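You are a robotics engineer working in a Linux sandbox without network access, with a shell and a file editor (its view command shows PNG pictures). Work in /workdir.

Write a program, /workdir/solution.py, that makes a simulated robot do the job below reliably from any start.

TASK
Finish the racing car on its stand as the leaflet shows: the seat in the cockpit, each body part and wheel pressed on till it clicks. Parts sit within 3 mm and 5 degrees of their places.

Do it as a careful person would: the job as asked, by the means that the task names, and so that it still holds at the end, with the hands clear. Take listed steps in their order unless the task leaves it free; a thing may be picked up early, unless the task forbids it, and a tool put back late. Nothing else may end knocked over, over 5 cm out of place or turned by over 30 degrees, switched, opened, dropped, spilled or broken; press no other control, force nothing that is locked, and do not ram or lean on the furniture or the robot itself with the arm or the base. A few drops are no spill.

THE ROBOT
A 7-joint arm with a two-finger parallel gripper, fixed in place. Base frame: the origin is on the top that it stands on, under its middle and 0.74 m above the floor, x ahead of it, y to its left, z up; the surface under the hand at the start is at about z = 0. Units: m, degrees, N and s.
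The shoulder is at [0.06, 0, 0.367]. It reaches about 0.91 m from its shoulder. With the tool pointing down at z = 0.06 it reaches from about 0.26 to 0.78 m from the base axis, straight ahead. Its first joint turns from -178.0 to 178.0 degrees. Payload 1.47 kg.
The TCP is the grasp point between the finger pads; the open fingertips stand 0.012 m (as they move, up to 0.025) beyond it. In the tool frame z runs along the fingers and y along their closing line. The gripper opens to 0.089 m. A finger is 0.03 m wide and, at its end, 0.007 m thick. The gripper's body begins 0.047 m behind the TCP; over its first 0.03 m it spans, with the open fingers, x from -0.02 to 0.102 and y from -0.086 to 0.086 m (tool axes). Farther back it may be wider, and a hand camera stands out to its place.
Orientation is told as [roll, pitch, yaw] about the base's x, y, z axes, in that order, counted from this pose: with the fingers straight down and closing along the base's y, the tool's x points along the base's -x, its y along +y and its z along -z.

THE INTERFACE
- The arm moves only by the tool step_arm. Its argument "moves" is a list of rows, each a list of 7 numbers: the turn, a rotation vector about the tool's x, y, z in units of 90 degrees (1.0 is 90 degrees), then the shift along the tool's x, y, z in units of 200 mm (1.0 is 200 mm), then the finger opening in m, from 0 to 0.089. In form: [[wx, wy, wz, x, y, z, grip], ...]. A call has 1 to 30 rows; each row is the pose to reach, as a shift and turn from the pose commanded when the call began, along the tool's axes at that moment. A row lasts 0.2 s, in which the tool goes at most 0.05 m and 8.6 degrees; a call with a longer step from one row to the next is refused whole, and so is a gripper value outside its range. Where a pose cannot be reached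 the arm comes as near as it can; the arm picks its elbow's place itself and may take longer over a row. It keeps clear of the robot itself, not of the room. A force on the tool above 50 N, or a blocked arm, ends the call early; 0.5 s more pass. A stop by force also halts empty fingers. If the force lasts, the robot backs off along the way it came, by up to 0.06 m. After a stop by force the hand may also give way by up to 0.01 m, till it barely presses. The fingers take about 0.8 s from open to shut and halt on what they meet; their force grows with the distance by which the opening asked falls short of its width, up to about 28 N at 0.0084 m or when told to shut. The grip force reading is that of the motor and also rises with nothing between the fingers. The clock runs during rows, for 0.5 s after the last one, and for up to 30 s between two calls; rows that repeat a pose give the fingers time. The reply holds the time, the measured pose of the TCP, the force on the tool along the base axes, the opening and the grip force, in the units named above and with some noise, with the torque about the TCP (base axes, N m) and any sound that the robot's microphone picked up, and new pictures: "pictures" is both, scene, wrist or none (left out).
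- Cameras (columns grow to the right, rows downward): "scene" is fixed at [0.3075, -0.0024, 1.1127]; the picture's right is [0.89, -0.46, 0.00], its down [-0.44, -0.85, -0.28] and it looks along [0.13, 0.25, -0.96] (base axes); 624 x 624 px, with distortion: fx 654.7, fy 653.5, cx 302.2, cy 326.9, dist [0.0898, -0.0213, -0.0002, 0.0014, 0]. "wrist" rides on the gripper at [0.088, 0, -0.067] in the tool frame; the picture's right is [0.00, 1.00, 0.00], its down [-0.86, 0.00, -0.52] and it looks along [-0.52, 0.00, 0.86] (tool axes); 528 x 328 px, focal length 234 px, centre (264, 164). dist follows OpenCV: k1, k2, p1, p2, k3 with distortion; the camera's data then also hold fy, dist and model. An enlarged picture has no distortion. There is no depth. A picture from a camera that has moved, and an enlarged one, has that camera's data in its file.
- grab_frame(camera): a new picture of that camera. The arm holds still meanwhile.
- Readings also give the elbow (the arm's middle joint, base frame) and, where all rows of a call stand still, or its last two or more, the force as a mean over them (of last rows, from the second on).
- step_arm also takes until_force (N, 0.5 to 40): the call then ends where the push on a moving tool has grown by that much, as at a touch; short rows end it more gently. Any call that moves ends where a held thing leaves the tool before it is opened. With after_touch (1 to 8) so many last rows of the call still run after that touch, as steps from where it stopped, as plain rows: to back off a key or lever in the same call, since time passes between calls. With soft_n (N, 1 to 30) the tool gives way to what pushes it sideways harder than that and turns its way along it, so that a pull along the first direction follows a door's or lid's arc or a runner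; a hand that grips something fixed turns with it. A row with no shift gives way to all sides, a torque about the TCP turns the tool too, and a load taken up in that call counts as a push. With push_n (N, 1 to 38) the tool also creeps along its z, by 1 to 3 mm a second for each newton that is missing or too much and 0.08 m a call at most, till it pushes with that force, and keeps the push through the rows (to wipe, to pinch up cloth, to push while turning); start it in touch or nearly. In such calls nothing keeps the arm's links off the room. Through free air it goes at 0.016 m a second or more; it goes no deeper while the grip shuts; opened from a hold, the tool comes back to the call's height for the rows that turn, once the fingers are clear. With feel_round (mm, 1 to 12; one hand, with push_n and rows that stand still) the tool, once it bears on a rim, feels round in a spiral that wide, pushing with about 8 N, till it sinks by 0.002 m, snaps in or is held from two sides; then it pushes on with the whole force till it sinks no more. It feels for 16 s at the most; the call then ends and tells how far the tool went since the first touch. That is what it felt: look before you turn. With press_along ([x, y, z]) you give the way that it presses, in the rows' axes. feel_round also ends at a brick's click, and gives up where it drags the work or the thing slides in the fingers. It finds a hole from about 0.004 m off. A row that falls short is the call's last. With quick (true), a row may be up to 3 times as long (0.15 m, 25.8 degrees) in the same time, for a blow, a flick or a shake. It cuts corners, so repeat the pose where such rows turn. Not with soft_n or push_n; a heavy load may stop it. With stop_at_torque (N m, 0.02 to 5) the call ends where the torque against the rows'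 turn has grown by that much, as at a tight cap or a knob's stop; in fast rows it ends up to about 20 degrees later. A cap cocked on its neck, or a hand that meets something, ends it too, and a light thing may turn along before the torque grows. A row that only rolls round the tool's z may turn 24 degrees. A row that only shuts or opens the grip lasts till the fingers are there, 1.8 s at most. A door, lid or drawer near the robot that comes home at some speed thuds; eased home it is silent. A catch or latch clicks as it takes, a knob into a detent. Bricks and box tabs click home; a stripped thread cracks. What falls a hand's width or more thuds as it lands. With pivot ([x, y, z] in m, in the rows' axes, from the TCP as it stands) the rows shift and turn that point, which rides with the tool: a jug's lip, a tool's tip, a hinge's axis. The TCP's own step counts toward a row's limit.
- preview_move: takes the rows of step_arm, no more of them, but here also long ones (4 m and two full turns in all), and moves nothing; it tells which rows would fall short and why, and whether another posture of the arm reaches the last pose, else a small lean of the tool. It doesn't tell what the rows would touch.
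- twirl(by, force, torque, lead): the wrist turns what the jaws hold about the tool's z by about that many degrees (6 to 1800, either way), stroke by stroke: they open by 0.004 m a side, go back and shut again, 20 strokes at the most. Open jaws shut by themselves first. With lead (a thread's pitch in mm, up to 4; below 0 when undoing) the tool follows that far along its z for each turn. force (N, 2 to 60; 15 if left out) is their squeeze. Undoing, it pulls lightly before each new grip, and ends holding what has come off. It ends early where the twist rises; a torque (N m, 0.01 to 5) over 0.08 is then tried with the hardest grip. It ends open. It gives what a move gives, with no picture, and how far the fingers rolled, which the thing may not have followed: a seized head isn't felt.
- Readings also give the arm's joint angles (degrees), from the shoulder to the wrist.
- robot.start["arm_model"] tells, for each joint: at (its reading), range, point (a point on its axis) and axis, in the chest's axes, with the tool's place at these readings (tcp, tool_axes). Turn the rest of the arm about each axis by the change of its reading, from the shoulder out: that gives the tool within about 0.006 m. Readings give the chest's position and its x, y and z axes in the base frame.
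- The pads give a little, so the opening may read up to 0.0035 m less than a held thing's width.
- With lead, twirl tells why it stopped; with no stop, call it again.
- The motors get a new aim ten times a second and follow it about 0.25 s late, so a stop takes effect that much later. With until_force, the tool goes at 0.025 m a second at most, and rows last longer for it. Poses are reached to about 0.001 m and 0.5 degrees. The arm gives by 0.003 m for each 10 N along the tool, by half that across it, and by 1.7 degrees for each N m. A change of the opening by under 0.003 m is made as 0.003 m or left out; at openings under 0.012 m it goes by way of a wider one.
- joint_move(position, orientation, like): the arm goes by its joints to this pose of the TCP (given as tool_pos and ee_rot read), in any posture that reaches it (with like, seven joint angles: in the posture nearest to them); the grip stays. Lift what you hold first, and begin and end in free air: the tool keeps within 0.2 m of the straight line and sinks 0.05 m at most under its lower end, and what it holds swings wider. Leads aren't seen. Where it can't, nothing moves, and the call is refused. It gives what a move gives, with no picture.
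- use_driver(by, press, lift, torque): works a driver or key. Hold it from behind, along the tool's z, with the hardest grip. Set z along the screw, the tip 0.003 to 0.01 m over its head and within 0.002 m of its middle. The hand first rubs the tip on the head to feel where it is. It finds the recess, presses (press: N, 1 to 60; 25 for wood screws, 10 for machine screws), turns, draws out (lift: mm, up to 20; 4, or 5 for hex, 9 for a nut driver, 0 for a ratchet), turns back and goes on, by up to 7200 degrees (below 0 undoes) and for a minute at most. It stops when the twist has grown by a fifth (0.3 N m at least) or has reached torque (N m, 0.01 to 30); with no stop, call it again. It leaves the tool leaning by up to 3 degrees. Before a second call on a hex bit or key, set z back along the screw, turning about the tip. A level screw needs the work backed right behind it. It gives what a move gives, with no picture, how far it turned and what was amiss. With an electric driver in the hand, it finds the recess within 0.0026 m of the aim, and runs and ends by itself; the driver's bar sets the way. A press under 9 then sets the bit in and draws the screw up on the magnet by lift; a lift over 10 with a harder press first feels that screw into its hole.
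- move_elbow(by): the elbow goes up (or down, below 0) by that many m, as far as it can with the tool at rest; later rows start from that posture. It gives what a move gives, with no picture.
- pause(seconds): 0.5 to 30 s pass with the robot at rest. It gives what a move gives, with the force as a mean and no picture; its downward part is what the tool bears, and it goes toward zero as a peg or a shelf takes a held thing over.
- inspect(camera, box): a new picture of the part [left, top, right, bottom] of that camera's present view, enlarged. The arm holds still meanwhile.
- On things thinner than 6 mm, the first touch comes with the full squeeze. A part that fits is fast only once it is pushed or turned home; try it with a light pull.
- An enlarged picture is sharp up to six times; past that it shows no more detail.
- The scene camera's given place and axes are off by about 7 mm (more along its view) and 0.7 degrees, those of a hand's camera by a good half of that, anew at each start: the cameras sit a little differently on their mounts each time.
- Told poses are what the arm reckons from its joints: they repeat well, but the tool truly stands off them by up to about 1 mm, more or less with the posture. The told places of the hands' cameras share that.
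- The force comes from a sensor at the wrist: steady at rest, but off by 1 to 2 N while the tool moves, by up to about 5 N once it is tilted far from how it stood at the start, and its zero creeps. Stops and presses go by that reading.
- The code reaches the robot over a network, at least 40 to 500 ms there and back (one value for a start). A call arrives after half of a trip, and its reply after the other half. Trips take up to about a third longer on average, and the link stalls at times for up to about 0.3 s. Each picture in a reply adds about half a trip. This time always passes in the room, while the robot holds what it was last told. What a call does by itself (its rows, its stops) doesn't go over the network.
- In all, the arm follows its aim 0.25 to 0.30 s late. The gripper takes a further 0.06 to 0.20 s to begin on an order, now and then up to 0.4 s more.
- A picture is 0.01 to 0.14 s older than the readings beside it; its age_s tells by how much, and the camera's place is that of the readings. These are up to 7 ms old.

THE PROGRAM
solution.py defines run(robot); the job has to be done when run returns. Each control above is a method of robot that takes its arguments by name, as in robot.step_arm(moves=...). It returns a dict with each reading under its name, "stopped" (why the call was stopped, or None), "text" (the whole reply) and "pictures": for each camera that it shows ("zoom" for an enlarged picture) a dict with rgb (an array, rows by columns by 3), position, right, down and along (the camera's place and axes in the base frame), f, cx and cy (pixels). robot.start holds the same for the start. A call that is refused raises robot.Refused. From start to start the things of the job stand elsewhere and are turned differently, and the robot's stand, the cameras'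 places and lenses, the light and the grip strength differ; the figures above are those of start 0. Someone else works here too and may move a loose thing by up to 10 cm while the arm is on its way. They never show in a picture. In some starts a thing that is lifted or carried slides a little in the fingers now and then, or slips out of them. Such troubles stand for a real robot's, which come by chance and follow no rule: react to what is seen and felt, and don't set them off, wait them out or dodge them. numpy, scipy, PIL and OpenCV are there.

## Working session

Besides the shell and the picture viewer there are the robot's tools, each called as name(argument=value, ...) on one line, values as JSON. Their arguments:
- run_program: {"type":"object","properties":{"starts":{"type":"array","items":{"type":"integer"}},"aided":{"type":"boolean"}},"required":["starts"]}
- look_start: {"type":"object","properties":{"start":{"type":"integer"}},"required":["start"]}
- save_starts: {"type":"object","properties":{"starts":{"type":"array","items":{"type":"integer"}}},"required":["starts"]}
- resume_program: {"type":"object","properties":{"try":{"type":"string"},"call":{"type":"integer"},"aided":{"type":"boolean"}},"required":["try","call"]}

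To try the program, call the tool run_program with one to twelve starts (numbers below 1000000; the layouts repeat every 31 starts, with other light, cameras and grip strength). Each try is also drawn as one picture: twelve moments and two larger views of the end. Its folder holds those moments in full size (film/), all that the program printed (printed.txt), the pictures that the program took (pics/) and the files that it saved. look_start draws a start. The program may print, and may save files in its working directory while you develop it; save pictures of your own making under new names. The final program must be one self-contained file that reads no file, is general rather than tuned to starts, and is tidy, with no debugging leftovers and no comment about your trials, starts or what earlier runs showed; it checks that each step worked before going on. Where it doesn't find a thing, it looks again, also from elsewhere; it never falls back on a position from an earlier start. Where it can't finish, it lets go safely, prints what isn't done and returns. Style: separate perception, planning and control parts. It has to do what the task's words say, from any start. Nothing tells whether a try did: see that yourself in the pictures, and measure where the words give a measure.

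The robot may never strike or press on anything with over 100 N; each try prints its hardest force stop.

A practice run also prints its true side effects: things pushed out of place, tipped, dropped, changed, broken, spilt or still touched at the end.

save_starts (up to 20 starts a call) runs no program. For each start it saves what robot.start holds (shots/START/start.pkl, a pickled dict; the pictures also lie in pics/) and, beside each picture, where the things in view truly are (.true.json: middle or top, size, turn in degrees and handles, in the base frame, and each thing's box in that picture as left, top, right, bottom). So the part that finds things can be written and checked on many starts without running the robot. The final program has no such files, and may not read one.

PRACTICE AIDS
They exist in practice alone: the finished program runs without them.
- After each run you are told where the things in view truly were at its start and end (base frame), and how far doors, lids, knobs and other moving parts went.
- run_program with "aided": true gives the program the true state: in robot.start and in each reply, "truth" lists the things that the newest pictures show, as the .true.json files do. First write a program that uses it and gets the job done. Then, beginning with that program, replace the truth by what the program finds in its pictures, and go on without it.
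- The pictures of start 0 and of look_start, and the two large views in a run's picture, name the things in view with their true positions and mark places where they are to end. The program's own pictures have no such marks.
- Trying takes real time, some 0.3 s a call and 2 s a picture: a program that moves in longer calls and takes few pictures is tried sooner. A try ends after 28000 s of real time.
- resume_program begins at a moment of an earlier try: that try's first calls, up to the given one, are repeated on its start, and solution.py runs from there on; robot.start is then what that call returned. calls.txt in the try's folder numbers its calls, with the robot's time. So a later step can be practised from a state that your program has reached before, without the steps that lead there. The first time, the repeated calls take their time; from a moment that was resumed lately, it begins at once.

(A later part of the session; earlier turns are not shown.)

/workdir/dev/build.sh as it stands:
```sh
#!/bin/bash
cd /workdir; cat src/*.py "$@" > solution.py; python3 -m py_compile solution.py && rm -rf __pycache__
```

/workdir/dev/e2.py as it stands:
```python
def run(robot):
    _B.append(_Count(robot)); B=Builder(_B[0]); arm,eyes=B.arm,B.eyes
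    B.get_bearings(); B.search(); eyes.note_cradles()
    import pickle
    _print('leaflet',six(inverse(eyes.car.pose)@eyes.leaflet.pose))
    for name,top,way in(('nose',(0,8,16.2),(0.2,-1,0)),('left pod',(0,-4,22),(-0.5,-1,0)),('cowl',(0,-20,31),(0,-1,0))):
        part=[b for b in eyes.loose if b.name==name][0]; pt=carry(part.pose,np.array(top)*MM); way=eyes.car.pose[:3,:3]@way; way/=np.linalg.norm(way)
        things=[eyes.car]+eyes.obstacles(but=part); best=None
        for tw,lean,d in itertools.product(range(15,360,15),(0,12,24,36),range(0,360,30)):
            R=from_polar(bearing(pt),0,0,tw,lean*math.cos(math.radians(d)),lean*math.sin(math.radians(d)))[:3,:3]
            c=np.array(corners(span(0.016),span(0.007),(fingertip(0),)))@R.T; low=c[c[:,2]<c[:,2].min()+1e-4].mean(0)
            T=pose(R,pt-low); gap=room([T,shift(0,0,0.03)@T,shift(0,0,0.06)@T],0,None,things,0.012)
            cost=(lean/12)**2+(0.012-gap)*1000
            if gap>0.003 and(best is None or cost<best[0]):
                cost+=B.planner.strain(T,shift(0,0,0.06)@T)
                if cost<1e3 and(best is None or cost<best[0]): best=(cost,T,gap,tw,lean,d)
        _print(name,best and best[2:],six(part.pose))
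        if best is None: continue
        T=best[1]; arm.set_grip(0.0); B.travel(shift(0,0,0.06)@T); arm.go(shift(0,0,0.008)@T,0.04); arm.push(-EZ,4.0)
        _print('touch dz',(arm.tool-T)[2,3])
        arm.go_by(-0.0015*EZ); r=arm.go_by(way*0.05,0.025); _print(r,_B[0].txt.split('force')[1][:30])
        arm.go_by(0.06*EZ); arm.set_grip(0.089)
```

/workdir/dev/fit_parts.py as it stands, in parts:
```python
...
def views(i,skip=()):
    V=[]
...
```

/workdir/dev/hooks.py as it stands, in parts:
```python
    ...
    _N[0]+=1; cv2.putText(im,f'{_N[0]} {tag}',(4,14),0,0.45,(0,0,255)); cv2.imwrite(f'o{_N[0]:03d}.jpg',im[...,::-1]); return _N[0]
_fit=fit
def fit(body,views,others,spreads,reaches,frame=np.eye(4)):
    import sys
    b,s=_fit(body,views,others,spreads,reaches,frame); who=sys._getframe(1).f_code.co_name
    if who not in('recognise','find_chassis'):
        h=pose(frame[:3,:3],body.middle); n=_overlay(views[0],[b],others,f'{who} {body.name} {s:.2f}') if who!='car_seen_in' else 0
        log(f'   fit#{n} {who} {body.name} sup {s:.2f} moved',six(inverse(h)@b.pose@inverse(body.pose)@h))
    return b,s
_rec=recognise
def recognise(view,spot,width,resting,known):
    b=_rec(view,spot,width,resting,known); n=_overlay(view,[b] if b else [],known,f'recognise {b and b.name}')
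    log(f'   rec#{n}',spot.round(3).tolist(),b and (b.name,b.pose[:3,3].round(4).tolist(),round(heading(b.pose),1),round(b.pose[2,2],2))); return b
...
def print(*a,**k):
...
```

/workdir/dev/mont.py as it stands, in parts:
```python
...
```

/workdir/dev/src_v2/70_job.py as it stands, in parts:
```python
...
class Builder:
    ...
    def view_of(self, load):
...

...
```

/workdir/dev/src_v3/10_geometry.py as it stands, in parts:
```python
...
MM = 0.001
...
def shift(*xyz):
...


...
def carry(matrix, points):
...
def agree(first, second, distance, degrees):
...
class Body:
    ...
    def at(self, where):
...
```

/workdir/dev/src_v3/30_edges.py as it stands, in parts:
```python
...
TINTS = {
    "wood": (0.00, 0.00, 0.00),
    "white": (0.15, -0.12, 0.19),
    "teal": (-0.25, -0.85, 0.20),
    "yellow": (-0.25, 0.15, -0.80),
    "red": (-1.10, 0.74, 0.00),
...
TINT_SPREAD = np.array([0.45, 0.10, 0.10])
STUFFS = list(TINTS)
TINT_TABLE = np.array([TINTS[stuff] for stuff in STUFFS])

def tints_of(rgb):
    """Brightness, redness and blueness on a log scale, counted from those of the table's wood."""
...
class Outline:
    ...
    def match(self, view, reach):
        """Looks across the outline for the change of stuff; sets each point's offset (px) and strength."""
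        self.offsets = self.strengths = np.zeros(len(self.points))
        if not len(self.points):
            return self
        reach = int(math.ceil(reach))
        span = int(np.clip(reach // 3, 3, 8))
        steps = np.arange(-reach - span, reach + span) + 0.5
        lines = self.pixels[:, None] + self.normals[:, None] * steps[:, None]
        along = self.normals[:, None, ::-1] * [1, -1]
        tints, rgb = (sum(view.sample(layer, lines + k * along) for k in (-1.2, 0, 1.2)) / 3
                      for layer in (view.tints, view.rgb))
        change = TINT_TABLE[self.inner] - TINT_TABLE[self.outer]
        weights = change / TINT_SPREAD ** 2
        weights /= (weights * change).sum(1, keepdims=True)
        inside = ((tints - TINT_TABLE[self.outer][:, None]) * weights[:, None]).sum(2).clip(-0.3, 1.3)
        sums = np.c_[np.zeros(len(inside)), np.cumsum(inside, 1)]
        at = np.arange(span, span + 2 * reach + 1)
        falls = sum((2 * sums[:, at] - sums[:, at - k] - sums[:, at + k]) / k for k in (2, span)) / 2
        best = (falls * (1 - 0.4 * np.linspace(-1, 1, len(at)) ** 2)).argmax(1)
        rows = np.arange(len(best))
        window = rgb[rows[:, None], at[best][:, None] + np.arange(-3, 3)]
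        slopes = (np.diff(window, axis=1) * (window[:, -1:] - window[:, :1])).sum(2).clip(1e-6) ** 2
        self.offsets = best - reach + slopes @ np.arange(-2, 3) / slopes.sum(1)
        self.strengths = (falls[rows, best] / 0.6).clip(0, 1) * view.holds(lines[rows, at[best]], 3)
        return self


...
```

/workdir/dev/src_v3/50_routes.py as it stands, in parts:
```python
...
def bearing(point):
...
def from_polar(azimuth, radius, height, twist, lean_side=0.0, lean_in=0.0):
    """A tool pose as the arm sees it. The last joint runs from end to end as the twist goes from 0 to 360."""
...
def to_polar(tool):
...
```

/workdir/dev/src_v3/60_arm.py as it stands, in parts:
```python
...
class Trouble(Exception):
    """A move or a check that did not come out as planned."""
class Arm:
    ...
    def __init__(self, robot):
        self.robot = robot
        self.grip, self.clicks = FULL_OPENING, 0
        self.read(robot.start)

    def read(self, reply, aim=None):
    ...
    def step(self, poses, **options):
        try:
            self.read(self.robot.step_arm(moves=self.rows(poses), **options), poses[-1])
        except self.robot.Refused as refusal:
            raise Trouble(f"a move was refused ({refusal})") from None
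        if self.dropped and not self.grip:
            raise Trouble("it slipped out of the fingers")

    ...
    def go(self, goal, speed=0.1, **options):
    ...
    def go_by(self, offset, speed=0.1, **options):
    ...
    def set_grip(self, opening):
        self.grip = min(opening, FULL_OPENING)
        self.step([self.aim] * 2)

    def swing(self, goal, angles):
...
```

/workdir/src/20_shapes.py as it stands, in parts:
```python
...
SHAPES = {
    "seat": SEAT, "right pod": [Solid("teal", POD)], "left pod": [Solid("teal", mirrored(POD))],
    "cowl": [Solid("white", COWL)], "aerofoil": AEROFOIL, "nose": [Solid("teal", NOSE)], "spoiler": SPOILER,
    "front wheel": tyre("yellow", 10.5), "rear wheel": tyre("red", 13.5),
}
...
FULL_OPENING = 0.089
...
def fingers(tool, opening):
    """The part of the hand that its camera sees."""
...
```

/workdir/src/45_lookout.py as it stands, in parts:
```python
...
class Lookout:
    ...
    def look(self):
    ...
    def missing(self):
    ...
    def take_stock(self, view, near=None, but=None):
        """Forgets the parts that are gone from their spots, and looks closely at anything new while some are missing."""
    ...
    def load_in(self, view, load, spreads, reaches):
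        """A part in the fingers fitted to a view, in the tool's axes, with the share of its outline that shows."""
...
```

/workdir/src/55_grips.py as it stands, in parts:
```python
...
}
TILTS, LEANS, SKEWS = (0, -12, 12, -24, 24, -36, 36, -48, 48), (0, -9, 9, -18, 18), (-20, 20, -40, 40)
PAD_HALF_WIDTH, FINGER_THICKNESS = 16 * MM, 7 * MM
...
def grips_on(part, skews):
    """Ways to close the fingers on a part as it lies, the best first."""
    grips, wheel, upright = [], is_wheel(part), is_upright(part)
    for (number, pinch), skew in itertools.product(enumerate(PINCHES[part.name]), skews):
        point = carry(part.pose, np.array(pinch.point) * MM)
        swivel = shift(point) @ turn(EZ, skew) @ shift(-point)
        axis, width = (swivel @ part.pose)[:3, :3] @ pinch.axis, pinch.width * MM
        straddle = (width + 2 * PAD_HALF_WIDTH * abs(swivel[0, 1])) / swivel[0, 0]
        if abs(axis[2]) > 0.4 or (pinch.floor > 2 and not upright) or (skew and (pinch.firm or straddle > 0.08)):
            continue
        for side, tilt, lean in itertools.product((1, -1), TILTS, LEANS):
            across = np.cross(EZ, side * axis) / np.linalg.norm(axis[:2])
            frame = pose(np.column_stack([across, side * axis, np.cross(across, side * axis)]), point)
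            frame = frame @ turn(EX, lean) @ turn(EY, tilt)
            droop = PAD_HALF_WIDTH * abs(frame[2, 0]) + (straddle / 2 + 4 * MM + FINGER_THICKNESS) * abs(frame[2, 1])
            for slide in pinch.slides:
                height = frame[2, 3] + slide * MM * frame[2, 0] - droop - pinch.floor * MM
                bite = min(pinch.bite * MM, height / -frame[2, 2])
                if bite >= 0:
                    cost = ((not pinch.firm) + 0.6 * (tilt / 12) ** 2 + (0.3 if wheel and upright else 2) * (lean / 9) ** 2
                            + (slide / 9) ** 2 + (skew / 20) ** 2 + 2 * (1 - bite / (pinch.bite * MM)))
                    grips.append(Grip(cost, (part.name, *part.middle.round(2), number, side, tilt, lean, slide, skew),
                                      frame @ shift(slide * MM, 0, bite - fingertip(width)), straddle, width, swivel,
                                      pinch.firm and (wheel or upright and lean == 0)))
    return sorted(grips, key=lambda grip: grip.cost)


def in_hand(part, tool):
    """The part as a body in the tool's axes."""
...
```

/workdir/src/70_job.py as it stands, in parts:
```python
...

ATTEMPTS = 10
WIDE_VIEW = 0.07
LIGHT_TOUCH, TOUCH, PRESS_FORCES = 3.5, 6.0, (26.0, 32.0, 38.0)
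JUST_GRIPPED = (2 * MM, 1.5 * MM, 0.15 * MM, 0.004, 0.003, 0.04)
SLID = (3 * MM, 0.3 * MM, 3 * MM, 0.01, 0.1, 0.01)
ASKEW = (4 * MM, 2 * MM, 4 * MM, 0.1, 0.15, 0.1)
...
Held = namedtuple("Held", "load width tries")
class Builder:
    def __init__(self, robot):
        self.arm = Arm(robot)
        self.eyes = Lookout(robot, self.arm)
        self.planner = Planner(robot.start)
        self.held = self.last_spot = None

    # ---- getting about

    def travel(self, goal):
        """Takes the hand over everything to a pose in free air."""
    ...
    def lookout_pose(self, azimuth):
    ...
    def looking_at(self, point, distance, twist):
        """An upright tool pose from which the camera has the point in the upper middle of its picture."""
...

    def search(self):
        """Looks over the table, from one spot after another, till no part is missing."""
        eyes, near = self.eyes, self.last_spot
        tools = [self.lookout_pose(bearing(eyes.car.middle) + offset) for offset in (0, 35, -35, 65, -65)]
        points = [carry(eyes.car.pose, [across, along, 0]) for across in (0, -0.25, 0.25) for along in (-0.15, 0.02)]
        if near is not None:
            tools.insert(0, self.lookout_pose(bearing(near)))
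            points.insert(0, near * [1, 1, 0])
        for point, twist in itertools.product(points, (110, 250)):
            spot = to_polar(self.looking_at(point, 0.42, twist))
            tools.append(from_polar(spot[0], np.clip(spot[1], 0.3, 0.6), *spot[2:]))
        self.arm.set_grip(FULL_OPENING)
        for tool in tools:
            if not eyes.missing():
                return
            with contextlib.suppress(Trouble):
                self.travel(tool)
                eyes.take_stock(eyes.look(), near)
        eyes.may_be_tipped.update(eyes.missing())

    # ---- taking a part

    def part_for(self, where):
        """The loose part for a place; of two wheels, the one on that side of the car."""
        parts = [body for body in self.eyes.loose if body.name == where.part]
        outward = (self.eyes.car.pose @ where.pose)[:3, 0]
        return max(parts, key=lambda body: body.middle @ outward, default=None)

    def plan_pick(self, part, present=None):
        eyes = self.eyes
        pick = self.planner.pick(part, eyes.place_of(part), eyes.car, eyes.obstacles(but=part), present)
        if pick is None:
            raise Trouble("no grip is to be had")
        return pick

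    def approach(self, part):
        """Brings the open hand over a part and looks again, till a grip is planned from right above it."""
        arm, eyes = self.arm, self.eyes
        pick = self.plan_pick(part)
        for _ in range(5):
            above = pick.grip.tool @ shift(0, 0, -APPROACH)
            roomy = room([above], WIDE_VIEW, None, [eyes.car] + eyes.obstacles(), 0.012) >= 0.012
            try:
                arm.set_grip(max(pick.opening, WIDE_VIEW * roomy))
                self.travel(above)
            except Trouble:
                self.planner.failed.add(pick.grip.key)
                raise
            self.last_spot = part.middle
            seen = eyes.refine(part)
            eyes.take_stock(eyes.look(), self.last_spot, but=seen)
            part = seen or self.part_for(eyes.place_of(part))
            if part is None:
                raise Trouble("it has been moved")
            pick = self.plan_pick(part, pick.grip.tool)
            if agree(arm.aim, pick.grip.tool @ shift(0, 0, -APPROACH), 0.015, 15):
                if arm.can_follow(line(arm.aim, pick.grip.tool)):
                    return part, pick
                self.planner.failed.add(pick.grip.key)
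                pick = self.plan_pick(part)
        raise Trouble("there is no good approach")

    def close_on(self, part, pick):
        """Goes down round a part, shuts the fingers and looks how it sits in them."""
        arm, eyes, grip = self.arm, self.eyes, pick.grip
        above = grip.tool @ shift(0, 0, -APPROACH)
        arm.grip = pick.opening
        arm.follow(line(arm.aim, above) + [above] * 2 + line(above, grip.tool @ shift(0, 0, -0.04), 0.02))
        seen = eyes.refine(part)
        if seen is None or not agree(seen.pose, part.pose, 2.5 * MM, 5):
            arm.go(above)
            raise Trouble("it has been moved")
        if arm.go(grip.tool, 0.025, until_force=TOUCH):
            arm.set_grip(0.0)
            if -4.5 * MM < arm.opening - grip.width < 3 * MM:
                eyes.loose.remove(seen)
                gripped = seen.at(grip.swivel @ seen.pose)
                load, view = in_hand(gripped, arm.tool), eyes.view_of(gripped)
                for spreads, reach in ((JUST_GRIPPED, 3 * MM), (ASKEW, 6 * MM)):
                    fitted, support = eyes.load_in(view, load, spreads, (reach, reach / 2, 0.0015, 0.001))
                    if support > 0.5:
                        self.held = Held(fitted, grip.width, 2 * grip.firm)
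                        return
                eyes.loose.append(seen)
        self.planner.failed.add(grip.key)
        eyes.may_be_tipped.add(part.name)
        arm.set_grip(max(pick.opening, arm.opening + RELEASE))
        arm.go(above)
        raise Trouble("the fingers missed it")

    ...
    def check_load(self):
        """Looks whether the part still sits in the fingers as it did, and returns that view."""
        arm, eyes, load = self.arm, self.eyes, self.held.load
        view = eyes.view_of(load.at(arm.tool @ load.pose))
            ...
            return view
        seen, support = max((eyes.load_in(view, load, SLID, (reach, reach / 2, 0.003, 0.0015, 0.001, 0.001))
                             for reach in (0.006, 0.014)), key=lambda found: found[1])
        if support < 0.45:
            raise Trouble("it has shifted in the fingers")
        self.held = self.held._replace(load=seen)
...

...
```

```bash
cd /workdir; dev/sum.sh runs/024_*; grep leaflet runs/024_*/log.txt; awk '/== right side pod/,/== left side pod/' runs/024_start16/log.txt | cut -c1-220 | head -60
```

```text
#### runs/024_start13
s[sw S sw f2 ok0.7/0.7] rsp[sw hsnap@26 ok1.0/0.3] lsp[! it has been moved S ! it has been moved ! it has been moved SD hsnap@- f2 ok1.3/0.7] ec[f2 hsnap@26 ok1.0/0.3] fa[SD sw hsnap@26 ok1.2/0.6] nc FAILED[! no grip is to be had ! no grip is to be had ! no grip is to be had ! no grip is to be had ! no grip is to be had ! no grip is to be had ! no grip is to be had ! no grip is to be had ! no grip is to be had ! no grip is to be had] ! nose cone, tail spoiler, right front wheel, left front wheel, right rear wheel, left rear wheel
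#### runs/024_start16
s[sw sw S f2 ok0.3/0.2] rsp[hsnap@26 ok0.5/0.4] lsp[! the fingers missed it ! the fingers missed it sw SD hsnap@26 ok0.5/0.6] ec[hsnap@26 ok0.8/0.2] fa[sw sw f2 hsnap@26 ok0.9/0.8] nc[hsnap@26 ok1.4/0.8] ts[! it has been moved S hsnap@26 ok1.5/1.0] rfw[hsnap@26 ok0.3/0.0] lfw[sw hsnap@26 ok0.3/0.1] rrw[hsnap@26 ok0.3/0.1] lrw[sw FLIP f2 hsnap@26 ok0.6/0.1] ! the car is finished
#### runs/024_start19
s[sw sw S f2 ok0.4/0.7] rsp[! the fingers missed it SD S hsnap@26 ok0.9/1.0] lsp[sw hsnap@26 ok0.8/0.9] ec[sw hsnap@26 ok0.6/0.2] fa[hsnap@26 ok0.4/0.8] nc[sw f2 hsnap@26 ok1.5/1.4] ts[f2 hsnap@26 ok0.7/0.5] rfw[hsnap@26 ok0.4/0.1] lfw[sw ! it slipped out of the fingers S SD sw S FLIP sw f2 hsnap@26 ok0.9/0.2] rrw[hsnap@26 ok0.5/0.0] lrw[f2 hsnap@26 ok1.1/0.1] ! the car is finished
#### runs/024_start2
s[sw S ok0.7/0.4] rsp[SD sw hsnap@26 ok0.7/0.9] lsp[sw hsnap@26 ok0.7/0.6] ec[sw hsnap@26 ok1.6/0.8] fa[sw hsnap@26 ok1.2/0.6] nc[sw hsnap@32 ok1.2/1.7] ts[f2 hsnap@26 ok1.3/0.7] rfw[FLIP hsnap@26 ok0.3/0.2] lfw[hsnap@26 ok0.4/0.2] rrw[f2 hsnap@26 ok0.6/0.2] lrw[sw FLIP f2 hsnap@26 ok0.4/0.2] ! the car is finished
runs/024_start13/log.txt:leaflet centre [642.65 138.69   0.03   0.     0.02 -47.32]
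runs/024_start16/log.txt:leaflet centre [486.17 524.07   0.12   0.01   0.03   3.54]
runs/024_start19/log.txt:leaflet centre [400.38 577.04   0.05  -0.01   0.02   1.59]
runs/024_start2/log.txt:leaflet centre [324.23 564.75   0.08   0.01   0.02  -0.24]
== right side pod True call 87 t 140.5
  pick left pod ((1, 1, 0, 0, -14, -20), np.float64(0.0861), [-0.004, -0.003, 0.002], False)
  travel -> [ 23.56   0.34   0.11 163.1   -0.01  -0.  ] j [14.0, 6.0, 9.0, 155.0, -2.0, 18.0, -15.0] call 91
   fit#26 refine left pod sup 1.00 moved [ 0.   -0.52  0.   -0.    0.    0.02]
  refine left pod [ 387.56  150.02    0.02    0.     -0.02 -119.52]
  pick left pod ((1, 1, 0, 0, -14, -20), np.float64(0.0861), [-0.005, -0.002, 0.002], False)
   fit#27 refine left pod sup 1.00 moved [ 0.27  0.26  0.   -0.    0.    0.07]
  refine left pod [ 387.83  150.28    0.02   -0.     -0.02 -119.45]
   call 98 step_arm {} stopped in row 1: the force on the tool passed its limit at 50 N (the readings are from after the stop) | force: [0.0, -0.2, 0.5] / mean force: [-0.2, -0.44, 2.29] / gripper_width: 0.0 / stops so f
>> left side pod: the fingers missed it
  pick left pod ((3, 1, 0, 0, -14, 40), np.float64(0.074), [-0.019, -0.007, 0.002], False)
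  travel -> [ 28.55   0.33   0.11 198.    -0.01   0.  ] j [13.0, 3.0, 15.0, 157.0, -2.0, 20.0, 19.0] call 103
   fit#28 refine left pod sup 0.08 moved [ 0.36  2.95 -0.    0.   -0.   -1.22]
  refine left pod None
   rec#29 [0.398, 0.154, 0.015] ('left pod', [0.4174, 0.1529, 0.0], -108.0, np.float64(1.0))
  pick left pod ((1, 1, 0, 0, -9, 0), np.float64(0.0708), [-0.025, -0.043, 0.002], False)
  travel -> [ 21.56   0.38   0.11 129.54   0.     0.  ] j [12.0, 11.0, 9.0, 148.0, -4.0, 21.0, -47.0] call 109
   fit#30 refine left pod sup 0.91 moved [-0.16  0.36  0.01 -0.   -0.    0.1 ]
  refine left pod [ 417.27  153.22    0.04   -0.01   -0.01 -107.88]
  pick left pod ((1, 1, 0, 0, -9, 0), np.float64(0.0708), [-0.025, -0.043, 0.002], False)
   fit#31 refine left pod sup 1.00 moved [ 0.    0.08  0.    0.    0.   -0.15]
  refine left pod [ 417.27  153.3     0.04   -0.01   -0.01 -108.03]
   fit#32 load_in left pod sup 0.00 moved [ 0.  0. -0.  0.  0.  0.]
   fit#33 load_in left pod sup 0.00 moved [ 0.  0. -0.  0.  0.  0.]
>> left side pod: the fingers missed it
  pick left pod ((1, -1, 0, 0, 9, 0), np.float64(0.0708), [-0.025, -0.043, 0.002], False)
  travel -> [ 21.63   0.38   0.11 309.66  -0.    -0.  ] j [13.0, 11.0, 8.0, 148.0, -4.0, 22.0, 132.0] call 123
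   fit#34 refine left pod sup 0.97 moved [ 1.32 -1.4   0.08 -0.01 -0.    0.23]
  refine left pod [ 418.59  151.91    0.12   -0.01   -0.02 -107.8 ]
  pick left pod ((1, -1, 0, 0, 9, 0), np.float64(0.0708), [-0.025, -0.043, 0.002], False)
   fit#35 refine left pod sup 0.99 moved [-0.05  0.07  0.15 -0.   -0.    0.04]
  refine left pod [ 418.54  151.98    0.28   -0.01   -0.02 -107.76]
   fit#36 load_in left pod sup 0.93 moved [-0.76 -1.57 -0.01 -0.02 -0.    0.18]
  swing True [12.0, 33.0, 1.0, 128.0, -2.0, 19.0, -76.0]
  travel -> [ 12.56   0.46   0.04 102.59  -0.07   0.23] j [12.0, 33.0, 1.0, 128.0, -2.0, 19.0, -76.0] call 138
   call 139 step_arm {'until_force': 3.5} stopped in row 16: FORCE | force: [0.0, -0.3, 0.8] / gripper_width: 0.0571 / stops so far: 1, the hardest at 50 N
  push 3.5 True [511.4 100.5  24. ]
  set down
  pick left pod ((0, -1, 0, 0, 0, 0), np.float64(0.0708), [0.0, 0.0, 0.0], True)
  pick left pod ((0, -1, 0, 0, 0, 0), np.float64(0.0708), [0.0, 0.0, 0.0], True)
  travel -> [ 10.18   0.46   0.11 100.24   0.     0.  ] j [8.0, 21.0, 2.0, 131.0, -2.0, 28.0, -78.0] call 144
   fit#37 refine left pod sup 0.99 moved [1.35 0.39 0.14 0.02 0.01 0.04]
  refine left pod [512.    86.11   0.14   0.02  -0.01  89.98]
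  pick left pod ((0, -1, 0, 0, 0, 0), np.float64(0.0708), [0.0, 0.0, 0.0], True)
   fit#38 refine left pod sup 1.00 moved [-0.06  0.24  0.01  0.01 -0.01 -0.1 ]
  refine left pod [511.93  86.36   0.16   0.02  -0.03  89.87]
   fit#39 load_in left pod sup 1.00 moved [-0.66 -0.84 -0.08  0.02 -0.   -0.17]
  travel -> [ 41.14   0.43   0.09 221.24   0.33  -0.08] j [38.0, 20.0, 3.0, 137.0, -1.0, 22.0, 42.0] call 156
   fit#40 load_in left pod sup 1.00 moved [ 0.12 -0.03 -0.09 -0.01 -0.    0.06]
   fit#41 load_in left pod sup 1.00 moved [ 0.08 -0.08 -0.07  0.01 -0.    0.26]
   fit#0 car_seen_in car sup 0.78 moved [-0.07 -0.04 -0.01  0.06 -0.01 -0.  ]
   call 161 step_arm {'until_force': 6.0} stopped in row 10: FORCE | force: [-0.2, -0.1, 0.1] / gripper_width: 0.0571 / stops so far: 1, the hardest at 50 N
  push 6.0 True [387.3 283.3  60.9]
   call 162 step_arm {'until_force': 26.0} stopped in row 12: FORCE | force: [-0.1, 0.0, 0.2] / gripper_width: 0.0571 / heard: snap / stops so far: 1, the hardest at 50 N
  push 26.0 True [387.  283.3  59.5]
   fit#0 car_seen_in car sup 0.87 moved [-0.2  -0.23 -0.05  0.02 -0.01  0.01]
   fit#42 part_on_car left pod sup 1.00 moved [ 0.43  0.07 -0.36  0.51 -0.14 -0.18]
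  on car True [ 0.25 -0.06 -0.4   0.53 -0.15 -0.17]
== left side pod True call 166 t 270.4
```

```bash
cd /workdir; awk '/== right side pod/,/== left side pod/' runs/024_start13/log.txt | cut -c1-200 | head -48; grep -n "nose" runs/024_start13/log.txt | head -5; awk '/== seat/,/== right side pod/' runs/024_start19/log.txt | cut -c1-200 | head -50
```

```text
== right side pod True call 85 t 113.3
  pick left pod ((2, 1, 0, 0, 0, 0), np.float64(0.0394), [0.0, 0.0, 0.0], False)
  pick left pod ((2, 1, 0, 0, 0, 0), np.float64(0.0394), [0.0, 0.0, 0.0], False)
  travel -> [ 15.81   0.4    0.11 219.88   0.01  -0.01] j [17.0, 12.0, -1.0, 144.0, 1.0, 24.0, 39.0] call 88
   fit#26 refine left pod sup 0.84 moved [ 1.09 -0.45 -0.09 -0.01 -0.   -0.54]
  refine left pod [ 451.39  104.72   -0.15   -0.      0.   -114.61]
  pick left pod ((2, 1, 0, 0, 0, 0), np.float64(0.0394), [0.0, 0.0, 0.0], False)
   fit#27 refine left pod sup 0.09 moved [ 9.84  1.91 -0.    0.   -0.    5.65]
  refine left pod None
>> left side pod: it has been moved
  travel -> [ 15.06   0.44   0.42 180.    -0.   -27.  ] j [23.0, -28.0, -7.0, 138.0, -5.0, 43.0, 3.0] call 97
   rec#28 [0.476, 0.118, 0.015] ('left pod', [0.4772, 0.1181, -0.0001], -112.2, np.float64(1.0))
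  searched; missing []
  pick left pod ((3, 1, 0, 0, 0, 0), np.float64(0.0394), [0.0, 0.0, 0.0], False)
  travel -> [ 17.85   0.42   0.11 220.08  -0.04   0.04] j [19.0, 14.0, -1.0, 141.0, 0.0, 25.0, 40.0] call 102
   fit#29 refine left pod sup 0.64 moved [ 1.26  0.62 -0.11 -0.02  0.   -1.9 ]
  refine left pod [ 478.51  118.62   -0.21   -0.1    -0.01 -114.12]
  pick left pod ((3, 1, 0, 0, 0, 0), np.float64(0.0394), [0.0, 0.0, 0.0], False)
   fit#30 refine left pod sup 0.79 moved [-2.53  0.69 -0.09 -0.02  0.01 -0.45]
  refine left pod [ 475.98  119.29   -0.3    -0.11   -0.02 -114.58]
>> left side pod: it has been moved
  pick left pod ((3, 1, 0, 0, 0, 0), np.float64(0.0394), [0.0, 0.0, 0.0], False)
  travel -> [ 18.17   0.41   0.11 222.75  -0.06   0.06] j [19.0, 14.0, -1.0, 140.0, 0.0, 25.0, 42.0] call 111
   fit#31 refine left pod sup 0.73 moved [ 2.24 -0.91 -0.14 -0.02  0.    0.5 ]
  refine left pod [ 478.21  118.4    -0.44   -0.13   -0.03 -114.07]
  pick left pod ((3, 1, 0, 0, 0, 0), np.float64(0.0394), [0.0, 0.0, 0.0], False)
   fit#32 refine left pod sup 0.74 moved [-2.3   1.11 -0.09 -0.01  0.01 -0.57]
  refine left pod [ 475.92  119.47   -0.53   -0.14   -0.04 -114.65]
>> left side pod: it has been moved
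  pick left pod ((3, 1, 0, 0, 0, 0), np.float64(0.0394), [0.0, 0.0, 0.0], False)
  travel -> [ 18.21   0.42   0.11 222.86  -0.09   0.08] j [19.0, 14.0, -1.0, 141.0, 0.0, 25.0, 42.0] call 120
   fit#33 refine left pod sup 0.76 moved [ 0.86 -0.61 -0.28 -0.02  0.    0.46]
  refine left pod [ 476.77  118.88   -0.81   -0.16   -0.06 -114.18]
  pick left pod ((3, 1, 0, 0, 0, 0), np.float64(0.0394), [0.0, 0.0, 0.0], False)
   fit#34 refine left pod sup 0.79 moved [-0.81  0.65 -0.1  -0.01  0.   -0.48]
  refine left pod [ 475.97  119.51   -0.91   -0.17   -0.07 -114.66]
   fit#35 load_in left pod sup 0.80 moved [-1.47 -0.47 -0.   -0.    0.   -0.74]
  travel -> [-19.33   0.44   0.04 115.57   0.27   0.05] j [-23.0, 30.0, 3.0, 133.0, -3.0, 18.0, -62.0] call 132
   call 133 step_arm {'until_force': 3.5} stopped in row 19: FORCE | force: [-0.4, -0.2, 0.7] / gripper_width: 0.0257
  push 3.5 True [ 479.1 -146.8   28.1]
  set down
  pick left pod ((0, -1, 0, 0, 0, 0), np.float64(0.0708), [0.0, 0.0, 0.0], True)
  travel -> [-16.5    0.45   0.11 208.42   0.     0.  ] j [-12.0, 19.0, -5.0, 134.0, 3.0, 27.0, 26.0] call 138
   fit#36 refine left pod sup 1.00 moved [ 4.33  0.44 -0.08  0.    0.01  0.19]
  refine left pod [ 496.95 -130.09   -0.08   -0.      0.01  -44.73]
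  pick left pod ((0, -1, 0, 0, 0, 0), np.float64(0.0708), [0.0, 0.0, 0.0], True)
   fit#37 refine left pod sup 1.00 moved [ 0.06  0.16 -0.01 -0.    0.   -0.13]
  refine left pod [ 497.02 -129.93   -0.09   -0.01    0.01  -44.87]
22:   rec#10 [0.819, -0.062, 0.015] ('nose', [0.8394, -0.0555, 0.0], 99.6, np.float64(1.0))
195:  pick nose None
196:>> nose cone: no grip is to be had
197:  pick nose None
198:>> nose cone: no grip is to be had
== seat True call 59 t 90.7
  pick right pod ((4, -1, 0, -18, -9, 0), np.float64(0.037), [0.019, 0.016, 0.002], False)
  pick right pod ((4, -1, 0, -18, -9, 0), np.float64(0.037), [0.019, 0.016, 0.002], False)
  travel -> [ 45.63   0.62   0.11 311.1   11.83  13.56] j [40.0, 58.0, 3.0, 63.0, 9.0, 73.0, 124.0] call 63
   fit#18 refine right pod sup 0.57 moved [ 1.7   1.68 -0.02  0.    0.01 -3.64]
  refine right pod [468.15 419.8   -0.05   0.01   0.01   0.9 ]
  pick right pod ((4, -1, 0, -18, -9, 0), np.float64(0.037), [0.019, 0.016, 0.002], False)
   fit#19 refine right pod sup 0.49 moved [ 0.07  1.38 -0.02  0.    0.01 -0.25]
  refine right pod [468.22 421.18  -0.08   0.01   0.02   0.65]
   fit#20 load_in right pod sup 0.42 moved [-0.58 -0.88  0.   -0.    0.    0.81]
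   fit#21 load_in right pod sup 0.50 moved [-4.59 -0.26  5.21 -3.38 -1.5   1.76]
>> right side pod: the fingers missed it
  pick right pod ((4, -1, 0, -18, 0, 0), np.float64(0.037), [0.019, 0.016, 0.002], False)
  pick right pod ((4, -1, 0, -18, 0, 0), np.float64(0.037), [0.019, 0.016, 0.002], False)
  travel -> [ 44.87   0.62   0.11 314.22  12.57  12.91] j [38.0, 56.0, 4.0, 66.0, 10.0, 71.0, 126.0] call 76
   fit#22 refine right pod sup 0.53 moved [ 0.95 -0.3  -0.01 -0.   -0.   -1.08]
  refine right pod [469.18 420.88  -0.09   0.01   0.02  -0.44]
  pick right pod ((4, -1, 0, -18, 0, 0), np.float64(0.037), [0.019, 0.016, 0.002], False)
   fit#23 refine right pod sup 0.41 moved [-0.19  1.75 -0.01  0.    0.01  0.12]
  refine right pod [468.98 422.63  -0.1    0.01   0.02  -0.32]
   fit#24 load_in right pod sup 0.41 moved [-0.5 -0.7  0.  -0.   0.   0.9]
   fit#25 load_in right pod sup 0.53 moved [-2.93  0.46  6.34 -3.5   5.39  0.46]
  travel -> [ 22.02   0.46   0.06 292.45  10.89  11.28] j [18.0, 35.0, 0.0, 117.0, 15.0, 41.0, 96.0] call 89
   call 90 step_arm {'until_force': 3.5} stopped in row 22: FORCE | force: [-0.2, -0.2, 0.3] / gripper_width: 0.0236
  push 3.5 True [488.5 173.1  35. ]
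  set down
  travel -> [ 22.     0.44   0.42 180.    -0.   -27.  ] j [23.0, -28.0, -1.0, 138.0, -0.0, 42.0, 1.0] call 96
   rec#26 [0.482, 0.153, 0.015] ('right pod', [0.4831, 0.1549, -0.0], -0.4, np.float64(1.0))
  searched; missing []
  pick right pod ((0, -1, 0, 0, 0, 0), np.float64(0.0708), [0.0, 0.0, 0.0], True)
  travel -> [ 19.9    0.46   0.11 200.25   0.    -0.  ] j [19.0, 20.0, 1.0, 132.0, -0.0, 28.0, 21.0] call 101
   fit#27 refine right pod sup 1.00 moved [ 0.33 -0.37  0.07 -0.   -0.01  0.35]
  refine right pod [483.39 154.53   0.03  -0.     0.03  -0.01]
  pick right pod ((0, -1, 0, 0, 0, 0), np.float64(0.0708), [0.0, 0.0, 0.0], True)
   fit#28 refine right pod sup 1.00 moved [ 0.32 -0.08 -0.01 -0.01 -0.01 -0.01]
  refine right pod [483.72 154.45   0.02  -0.02   0.03  -0.02]
   fit#29 load_in right pod sup 1.00 moved [ 0.1  -0.72  0.04 -0.01  0.01 -0.28]
  travel -> [ 39.77   0.52   0.09 220.03  -0.03  -0.23] j [37.0, 32.0, 3.0, 117.0, -3.0, 31.0, 43.0] call 112
   fit#30 load_in right pod sup 0.99 moved [ 0.07  0.   -0.01 -0.01 -0.    0.14]
   fit#31 load_in right pod sup 0.96 moved [ 0.05 -0.02 -0.04 -0.01 -0.    0.17]
   fit#0 car_seen_in car sup 0.93 moved [ 0.41 -0.51  0.12  0.05  0.03 -0.02]
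   call 117 step_arm {'until_force': 6.0} stopped in row 13: FORCE | force: [-0.1, 0.9, 0.8] / gripper_width: 0.0568
  push 6.0 True [455.  332.1  60.8]
   call 118 step_arm {'until_force': 26.0} stopped in row 19: FORCE | force: [1.9, 3.4, -0.8] / gripper_width: 0.0568 / heard: snap
  push 26.0 True [456.4 332.5  55.4]
   fit#0 car_seen_in car sup 0.89 moved [ 0.28 -0.23 -0.02  0.05 -0.03  0.02]
   fit#32 part_on_car right pod sup 1.00 moved [ 0.39  0.12  0.1   0.18 -0.9   0.17]
  on car True [ 0.85 -0.06  0.11  0.23 -0.93  0.19]
== right side pod True call 123 t 199.0
```

```bash
cd /workdir/dev; python3 mont.py ../v/a.png 3 0.8 ../runs/024_start13/o010.jpg ../runs/024_start13/o029.jpg ../runs/024_start13/o030.jpg ../runs/024_start16/o032.jpg ../runs/024_start19/o019.jpg ../runs/024_start19/o025.jpg
```

```text
(no output)
```

View /workdir/v/a.png

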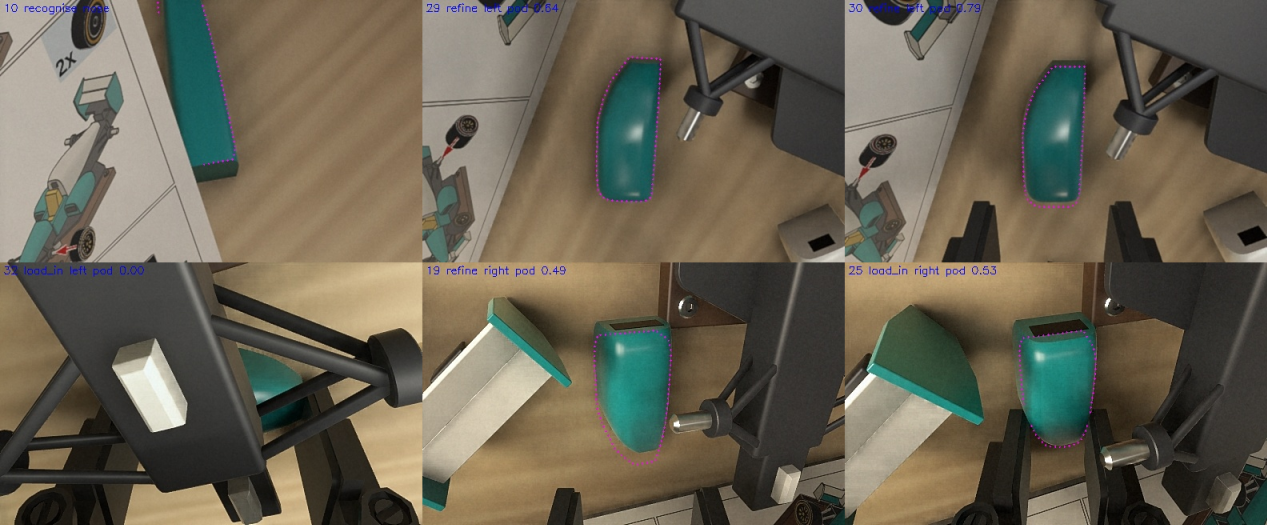

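```bash
cd /workdir/dev; cat > t_tint.py <<'E'
from lib import *
for f,pts in (('../runs/024_start13/o010.jpg',[(270,213),(260,150),(275,232),(310,200),(305,150)]),('../runs/024_start13/o030.jpg',[(285,79),(280,160),(285,68),(312,120),(308,200),(260,256),(215,200)]),('../runs/024_start19/o019.jpg',[(225,82),(265,78),(262,160),(265,68),(205,150),(320,150),(300,74)])):
    rgb=cv2.imread(f)[...,::-1].astype(np.float32); t=tints_of(rgb); print(f[-20:],[(p,t[p[1],p[0]].round(2).tolist()) for p in pts])
E
python3 t_tint.py | sed 's/\([0-9]\.[0-9][0-9]\)[0-9]*/\1/g'; ls ../runs/024_start13/pics | head -8; head -c 600 ../runs/024_start13/calls.txt
```

```text
024_start13/o010.jpg [((270, 213), [-0.56, -0.40, 0.07]), ((260, 150), [-0.12, -1.15, 0.21]), ((275, 232), [-0.23, -0.00, 0.00]), ((310, 200), [-0.12, -0.00, -0.0]), ((305, 150), [-0.11, -0.01, 0.00])]
024_start13/o030.jpg [((285, 79), [-0.5, -0.23, 0.07]), ((280, 160), [0.28, -0.37, 0.21]), ((285, 68), [-0.05, -0.00, 0.05]), ((312, 120), [-0.14, -0.00, 0.00]), ((308, 200), [-0.40, -0.00, 0.02]), ((260, 256), [-0.17, 0.25, 0.37]), ((215, 200), [-0.41, 0.02, -0.0])]
024_start19/o019.jpg [((225, 82), [-0.33, -0.46, 0.15]), ((265, 78), [-0.79, -0.02, -0.02]), ((262, 160), [0.11, -1.36, 0.23]), ((265, 68), [-0.20, -0.07, 0.05]), ((205, 150), [0.02, -0.00, 0.01]), ((320, 150), [-0.51, 0.01, 0.0]), ((300, 74), [-0.57, -0.31, 0.12])]
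000_scene.json
000_scene.png
000_wrist.json
000_wrist.png
003_wrist.json
003_wrist.png
006_wrist.json
006_wrist.png
1 7.1 s joint_move
2 7.2 s grab_frame
3 9.8 s preview_move
4 10.7 s step_arm
5 10.7 s grab_frame
6 10.8 s inspect
7 11.9 s preview_move
8 13.7 s step_arm
9 13.8 s grab_frame
10 15.3 s preview_move
11 17.7 s step_arm
12 17.8 s grab_frame
13 17.9 s preview_move
14 22.8 s step_arm
15 23.1 s grab_frame
16 25.8 s step_arm
17 25.9 s preview_move
18 28.9 s step_arm
19 28.9 s grab_frame
20 29.1 s inspect
21 30.7 s inspect
22 31.7 s inspect
23 32.7 s inspect
24 33.7 s inspect
25 34.7 s inspect
26 35.5 s inspect
27 36.1 s inspect
28 36.8 s inspect
29 37.3 s inspect
30 37.8 s preview_move
31 40.6 s step_
```

```bash
cd /workdir; df -h . | tail -1; du -sh runs; python3 - <<'E'
exec(open('dev/subst.py').read()) if __import__('os').path.exists('dev/subst.py') else None
open('dev/subst.py','w').write('''def sub(p,*pairs):
    s=open(p).read()
    for a,b in pairs:
        assert s.count(a)==1,(p,a,s.count(a))
        s=s.replace(a,b)
    open(p,'w').write(s)
def between(p,a,b,new):
    s=open(p).read(); i=s.index(a); j=s.index(b,i) if b else len(s)
    open(p,'w').write(s[:i]+new+s[j:])
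''')
exec(open('dev/subst.py').read())
sub('dev/hooks.py',("    if who not in('recognise','find_chassis'):","""    if who in('refine','load_in','part_on_car'): _dump(who,views[0],[body,b],others,spreads,reaches,frame)
    if who not in('recognise','find_chassis'):"""),
("_fit=fit\n","""import pickle
_DUMP=open('fits.pkl','wb')
def _plain(b): return (b.name,[(s.stuff,s.points.astype(np.float32),s.plain) for s in b.solids] if b.name not in SHAPES else None,b.pose)
def _dump(who,view,bodies,others,*rest):
    pickle.dump((who,_N[0]+1,cv2.imencode('.jpg',view.rgb.astype(np.uint8),[cv2.IMWRITE_JPEG_QUALITY,98,cv2.IMWRITE_JPEG_SAMPLING_FACTOR,cv2.IMWRITE_JPEG_SAMPLING_FACTOR_444])[1].tobytes(),view.f,view.centre,view.told,view.camera,[_plain(b) for b in bodies if b],[_plain(b) for b in others],rest),_DUMP); _DUMP.flush()
_fit=fit
"""),
("    b=_rec(view,spot,width,resting,known);","    b=_rec(view,spot,width,resting,known); _dump('recognise',view,[b],known,spot,width,[_plain(r) for r in resting]);"))
sub('src/30_edges.py',
("        inside = ((tints - TINT_TABLE[self.outer][:, None]) * weights[:, None]).sum(2).clip(-0.3, 1.3)\n",
 "        weights[self.inner == STUFFS.index(\"teal\")] *= TEAL_GAIN\n        inside = ((tints - TINT_TABLE[self.outer][:, None]) * weights[:, None]).sum(2).clip(-0.3, 1.2)\n"),
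("STUFFS = list(TINTS)\n","# Upright teal faces mirror the wood and keep only so small a part of their tint.\nTEAL_GAIN = 3.0\nSTUFFS = list(TINTS)\n"))
# squeeze instead of shutting
sub('src/60_arm.py',
("self.grip, self.clicks = FULL_OPENING, 0","self.grip, self.squeezing, self.clicks = FULL_OPENING, False, 0"),
("if self.dropped and not self.grip:","if self.dropped and self.squeezing:"),
('''        self.grip = min(opening, FULL_OPENING)
        self.step([self.aim] * 2)
''','''        self.grip, self.squeezing = min(opening, FULL_OPENING), False
        self.step([self.aim] * 2)

    def squeeze(self, width):
        """Grips with the full force; tells whether something that wide is between the fingers.

        They are not told to shut, for their tips would then swing down onto the table if they missed."""
        self.set_grip(width - 14 * MM if width > 26 * MM else 0.0)
        self.step([self.aim] * 3)
        self.squeezing = True
        return -6 * MM < self.opening - width < 3 * MM
'''))
sub('src/70_job.py',
('''        if seen is None or not agree(seen.pose, part.pose, 2.5 * MM, 5):
            arm.go(above)
            raise Trouble("it has been moved")
        if arm.go(grip.tool, 0.025, until_force=TOUCH):
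            arm.set_grip(0.0)
            if -4.5 * MM < arm.opening - grip.width < 3 * MM:
                eyes.loose.remove(seen)
                gripped = seen.at(grip.swivel @ seen.pose)
                load, view = in_hand(gripped, arm.tool), eyes.view_of(gripped)
                for spreads, reach in ((JUST_GRIPPED, 3 * MM), (ASKEW, 6 * MM)):
                    fitted, support = eyes.load_in(view, load, spreads, (reach, reach / 2, 0.0015, 0.001))
                    if support > 0.5:
                        self.held = Held(fitted, grip.width, 2 * grip.firm)
                        return
                eyes.loose.append(seen)
''','''        if seen is None or not agree(seen.pose, part.pose, 4 * MM, 5):
            arm.go(above)
            raise Trouble("it has been moved")
        arm.go_by((seen.middle - part.middle) * [0.7, 0.7, 0] + 0.02 * grip.tool[:3, 2], 0.05, until_force=TOUCH)
        if arm.go(arm.aim @ shift(0, 0, 0.02), 0.025, until_force=TOUCH) and arm.squeeze(grip.width):
            eyes.loose.remove(seen)
            gripped = seen.at(grip.swivel @ seen.pose)
            load, view = in_hand(gripped, arm.tool), eyes.view_of(gripped)
            fits = (eyes.load_in(view, load, spreads, (reach, reach / 2, 0.0015, 0.001))
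                    for spreads, reach in ((JUST_GRIPPED, 3 * MM), (ASKEW, 6 * MM)))
            fitted = next((body for body, support in fits if support > 0.5), None)
            self.held = Held(fitted or load, grip.width, 2 * grip.firm)
            return
'''),
('''        with contextlib.suppress(Trouble):
            arm.set_grip(0.0)
            arm.step([arm.aim] * 4)
        if arm.opening < 0.55 * self.held.width:
''','''        with contextlib.suppress(Trouble):
            arm.squeeze(self.held.width)
        if arm.opening < arm.grip + 4 * MM:
'''))
sub('src/55_grips.py',("(0, -9, 9, -18, 18), (-20","(0, -9, 9, -18, 18, -27, 27), (-20"),("straddle > 0.08","straddle > 0.06"))
E
cd dev; python3 t_plan.py 13 16 19
```

```text
/dev/vda        252G  2.5G   79G   4% /
1003M	runs
13 pod:(2,1,0,0,0,0) stage; aerofoil:(1,1,0,9,0,0) stage; cone:(3,1,-36,-9,-14,20) stage; spoiler:(0,1,12,0,0,0) [6.2s]
16 pod:(2,1,0,27,0,0) draw5 stage; cone:(0,-1,-12,0,0,0); spoiler:(0,-1,-12,0,0,0) [1.9s]
19 right side pod: BLOCKER spoiler True; aerofoil: draw15; cone:(0,-1,-24,0,0,0); spoiler:(0,1,12,0,0,0); right rear wheel:(0,-1,0,0,-3,0) [7.8s]
```

```bash
cd /workdir; python3 - <<'E'
exec(open('dev/subst.py').read())
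between('src/70_job.py','    def search(self):','    # ---- taking a part','''    def viewpoints(self, point):
        """Three tool poses from which a spot on the table is seen from different sides."""
        tools = [self.lookout_pose(bearing(point))]
        for twist in (110, 250):
            spot = to_polar(self.looking_at(point * [1, 1, 0], 0.4, twist))
            tools.append(from_polar(spot[0], np.clip(spot[1], 0.3, 0.6), *spot[2:]))
        return tools

    def search(self):
        """Looks over the table, from one spot after another, till no part is missing."""
        eyes, near = self.eyes, self.last_spot
        tools = [] if near is None else list(np.roll(self.viewpoints(near), -self.misses, axis=0))
        tools += [self.lookout_pose(bearing(eyes.car.middle) + offset) for offset in (0, 35, -35, 65, -65)]
        for across, along in itertools.product((0, -0.25, 0.25), (-0.15, 0.02)):
            tools += self.viewpoints(carry(eyes.car.pose, [across, along, 0]))[1:]
        for tool in tools:
            if not eyes.missing():
                return
            with contextlib.suppress(Trouble):
                self.travel(tool)
                self.arm.set_grip(FULL_OPENING)
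                eyes.take_stock(eyes.look(), near)
        eyes.may_be_tipped.update(eyes.missing())

''')
sub('src/70_job.py',
("        self.held = self.last_spot = None\n","        self.held = self.last_spot = None\n        self.misses = 0\n"),
('''        if pick is None:
            raise Trouble("no grip is to be had")
''','''        if pick is None:
            eyes.loose.remove(part)
            self.planner.failed.clear()
            self.last_spot, self.misses = part.middle, self.misses + 1
            raise Trouble("no grip is to be had")
'''),
('''        if part is None:
            raise Trouble("it is nowhere to be seen")
        part, pick = self.approach(self.planner''','''        if part is None:
            self.misses += 2
            raise Trouble("it is nowhere to be seen")
        part, pick = self.approach(self.planner'''),
('''        eyes = self.eyes
        for _ in range(ATTEMPTS):
            try:
''','''        eyes, self.misses = self.eyes, 0
        for _ in range(ATTEMPTS):
            if self.misses > 4:
                break
            try:
'''),
("ATTEMPTS = 10","ATTEMPTS = 12"),
('''        seen, support = max((eyes.load_in(view, load, SLID, (reach, reach / 2, 0.003, 0.0015, 0.001, 0.001))
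                             for reach in (0.006, 0.014)), key=lambda found: found[1])
''','''        fits = [eyes.load_in(view, load, SLID, (reach, reach / 2, 0.003, 0.0015, 0.001, 0.001)) for reach in (0.006, 0.014)]
        seen, support = max(fits + [(seen, support)], key=lambda found: found[1])
'''))
E
dev/build.sh dev/hooks.py
```

```text
(no output)
```

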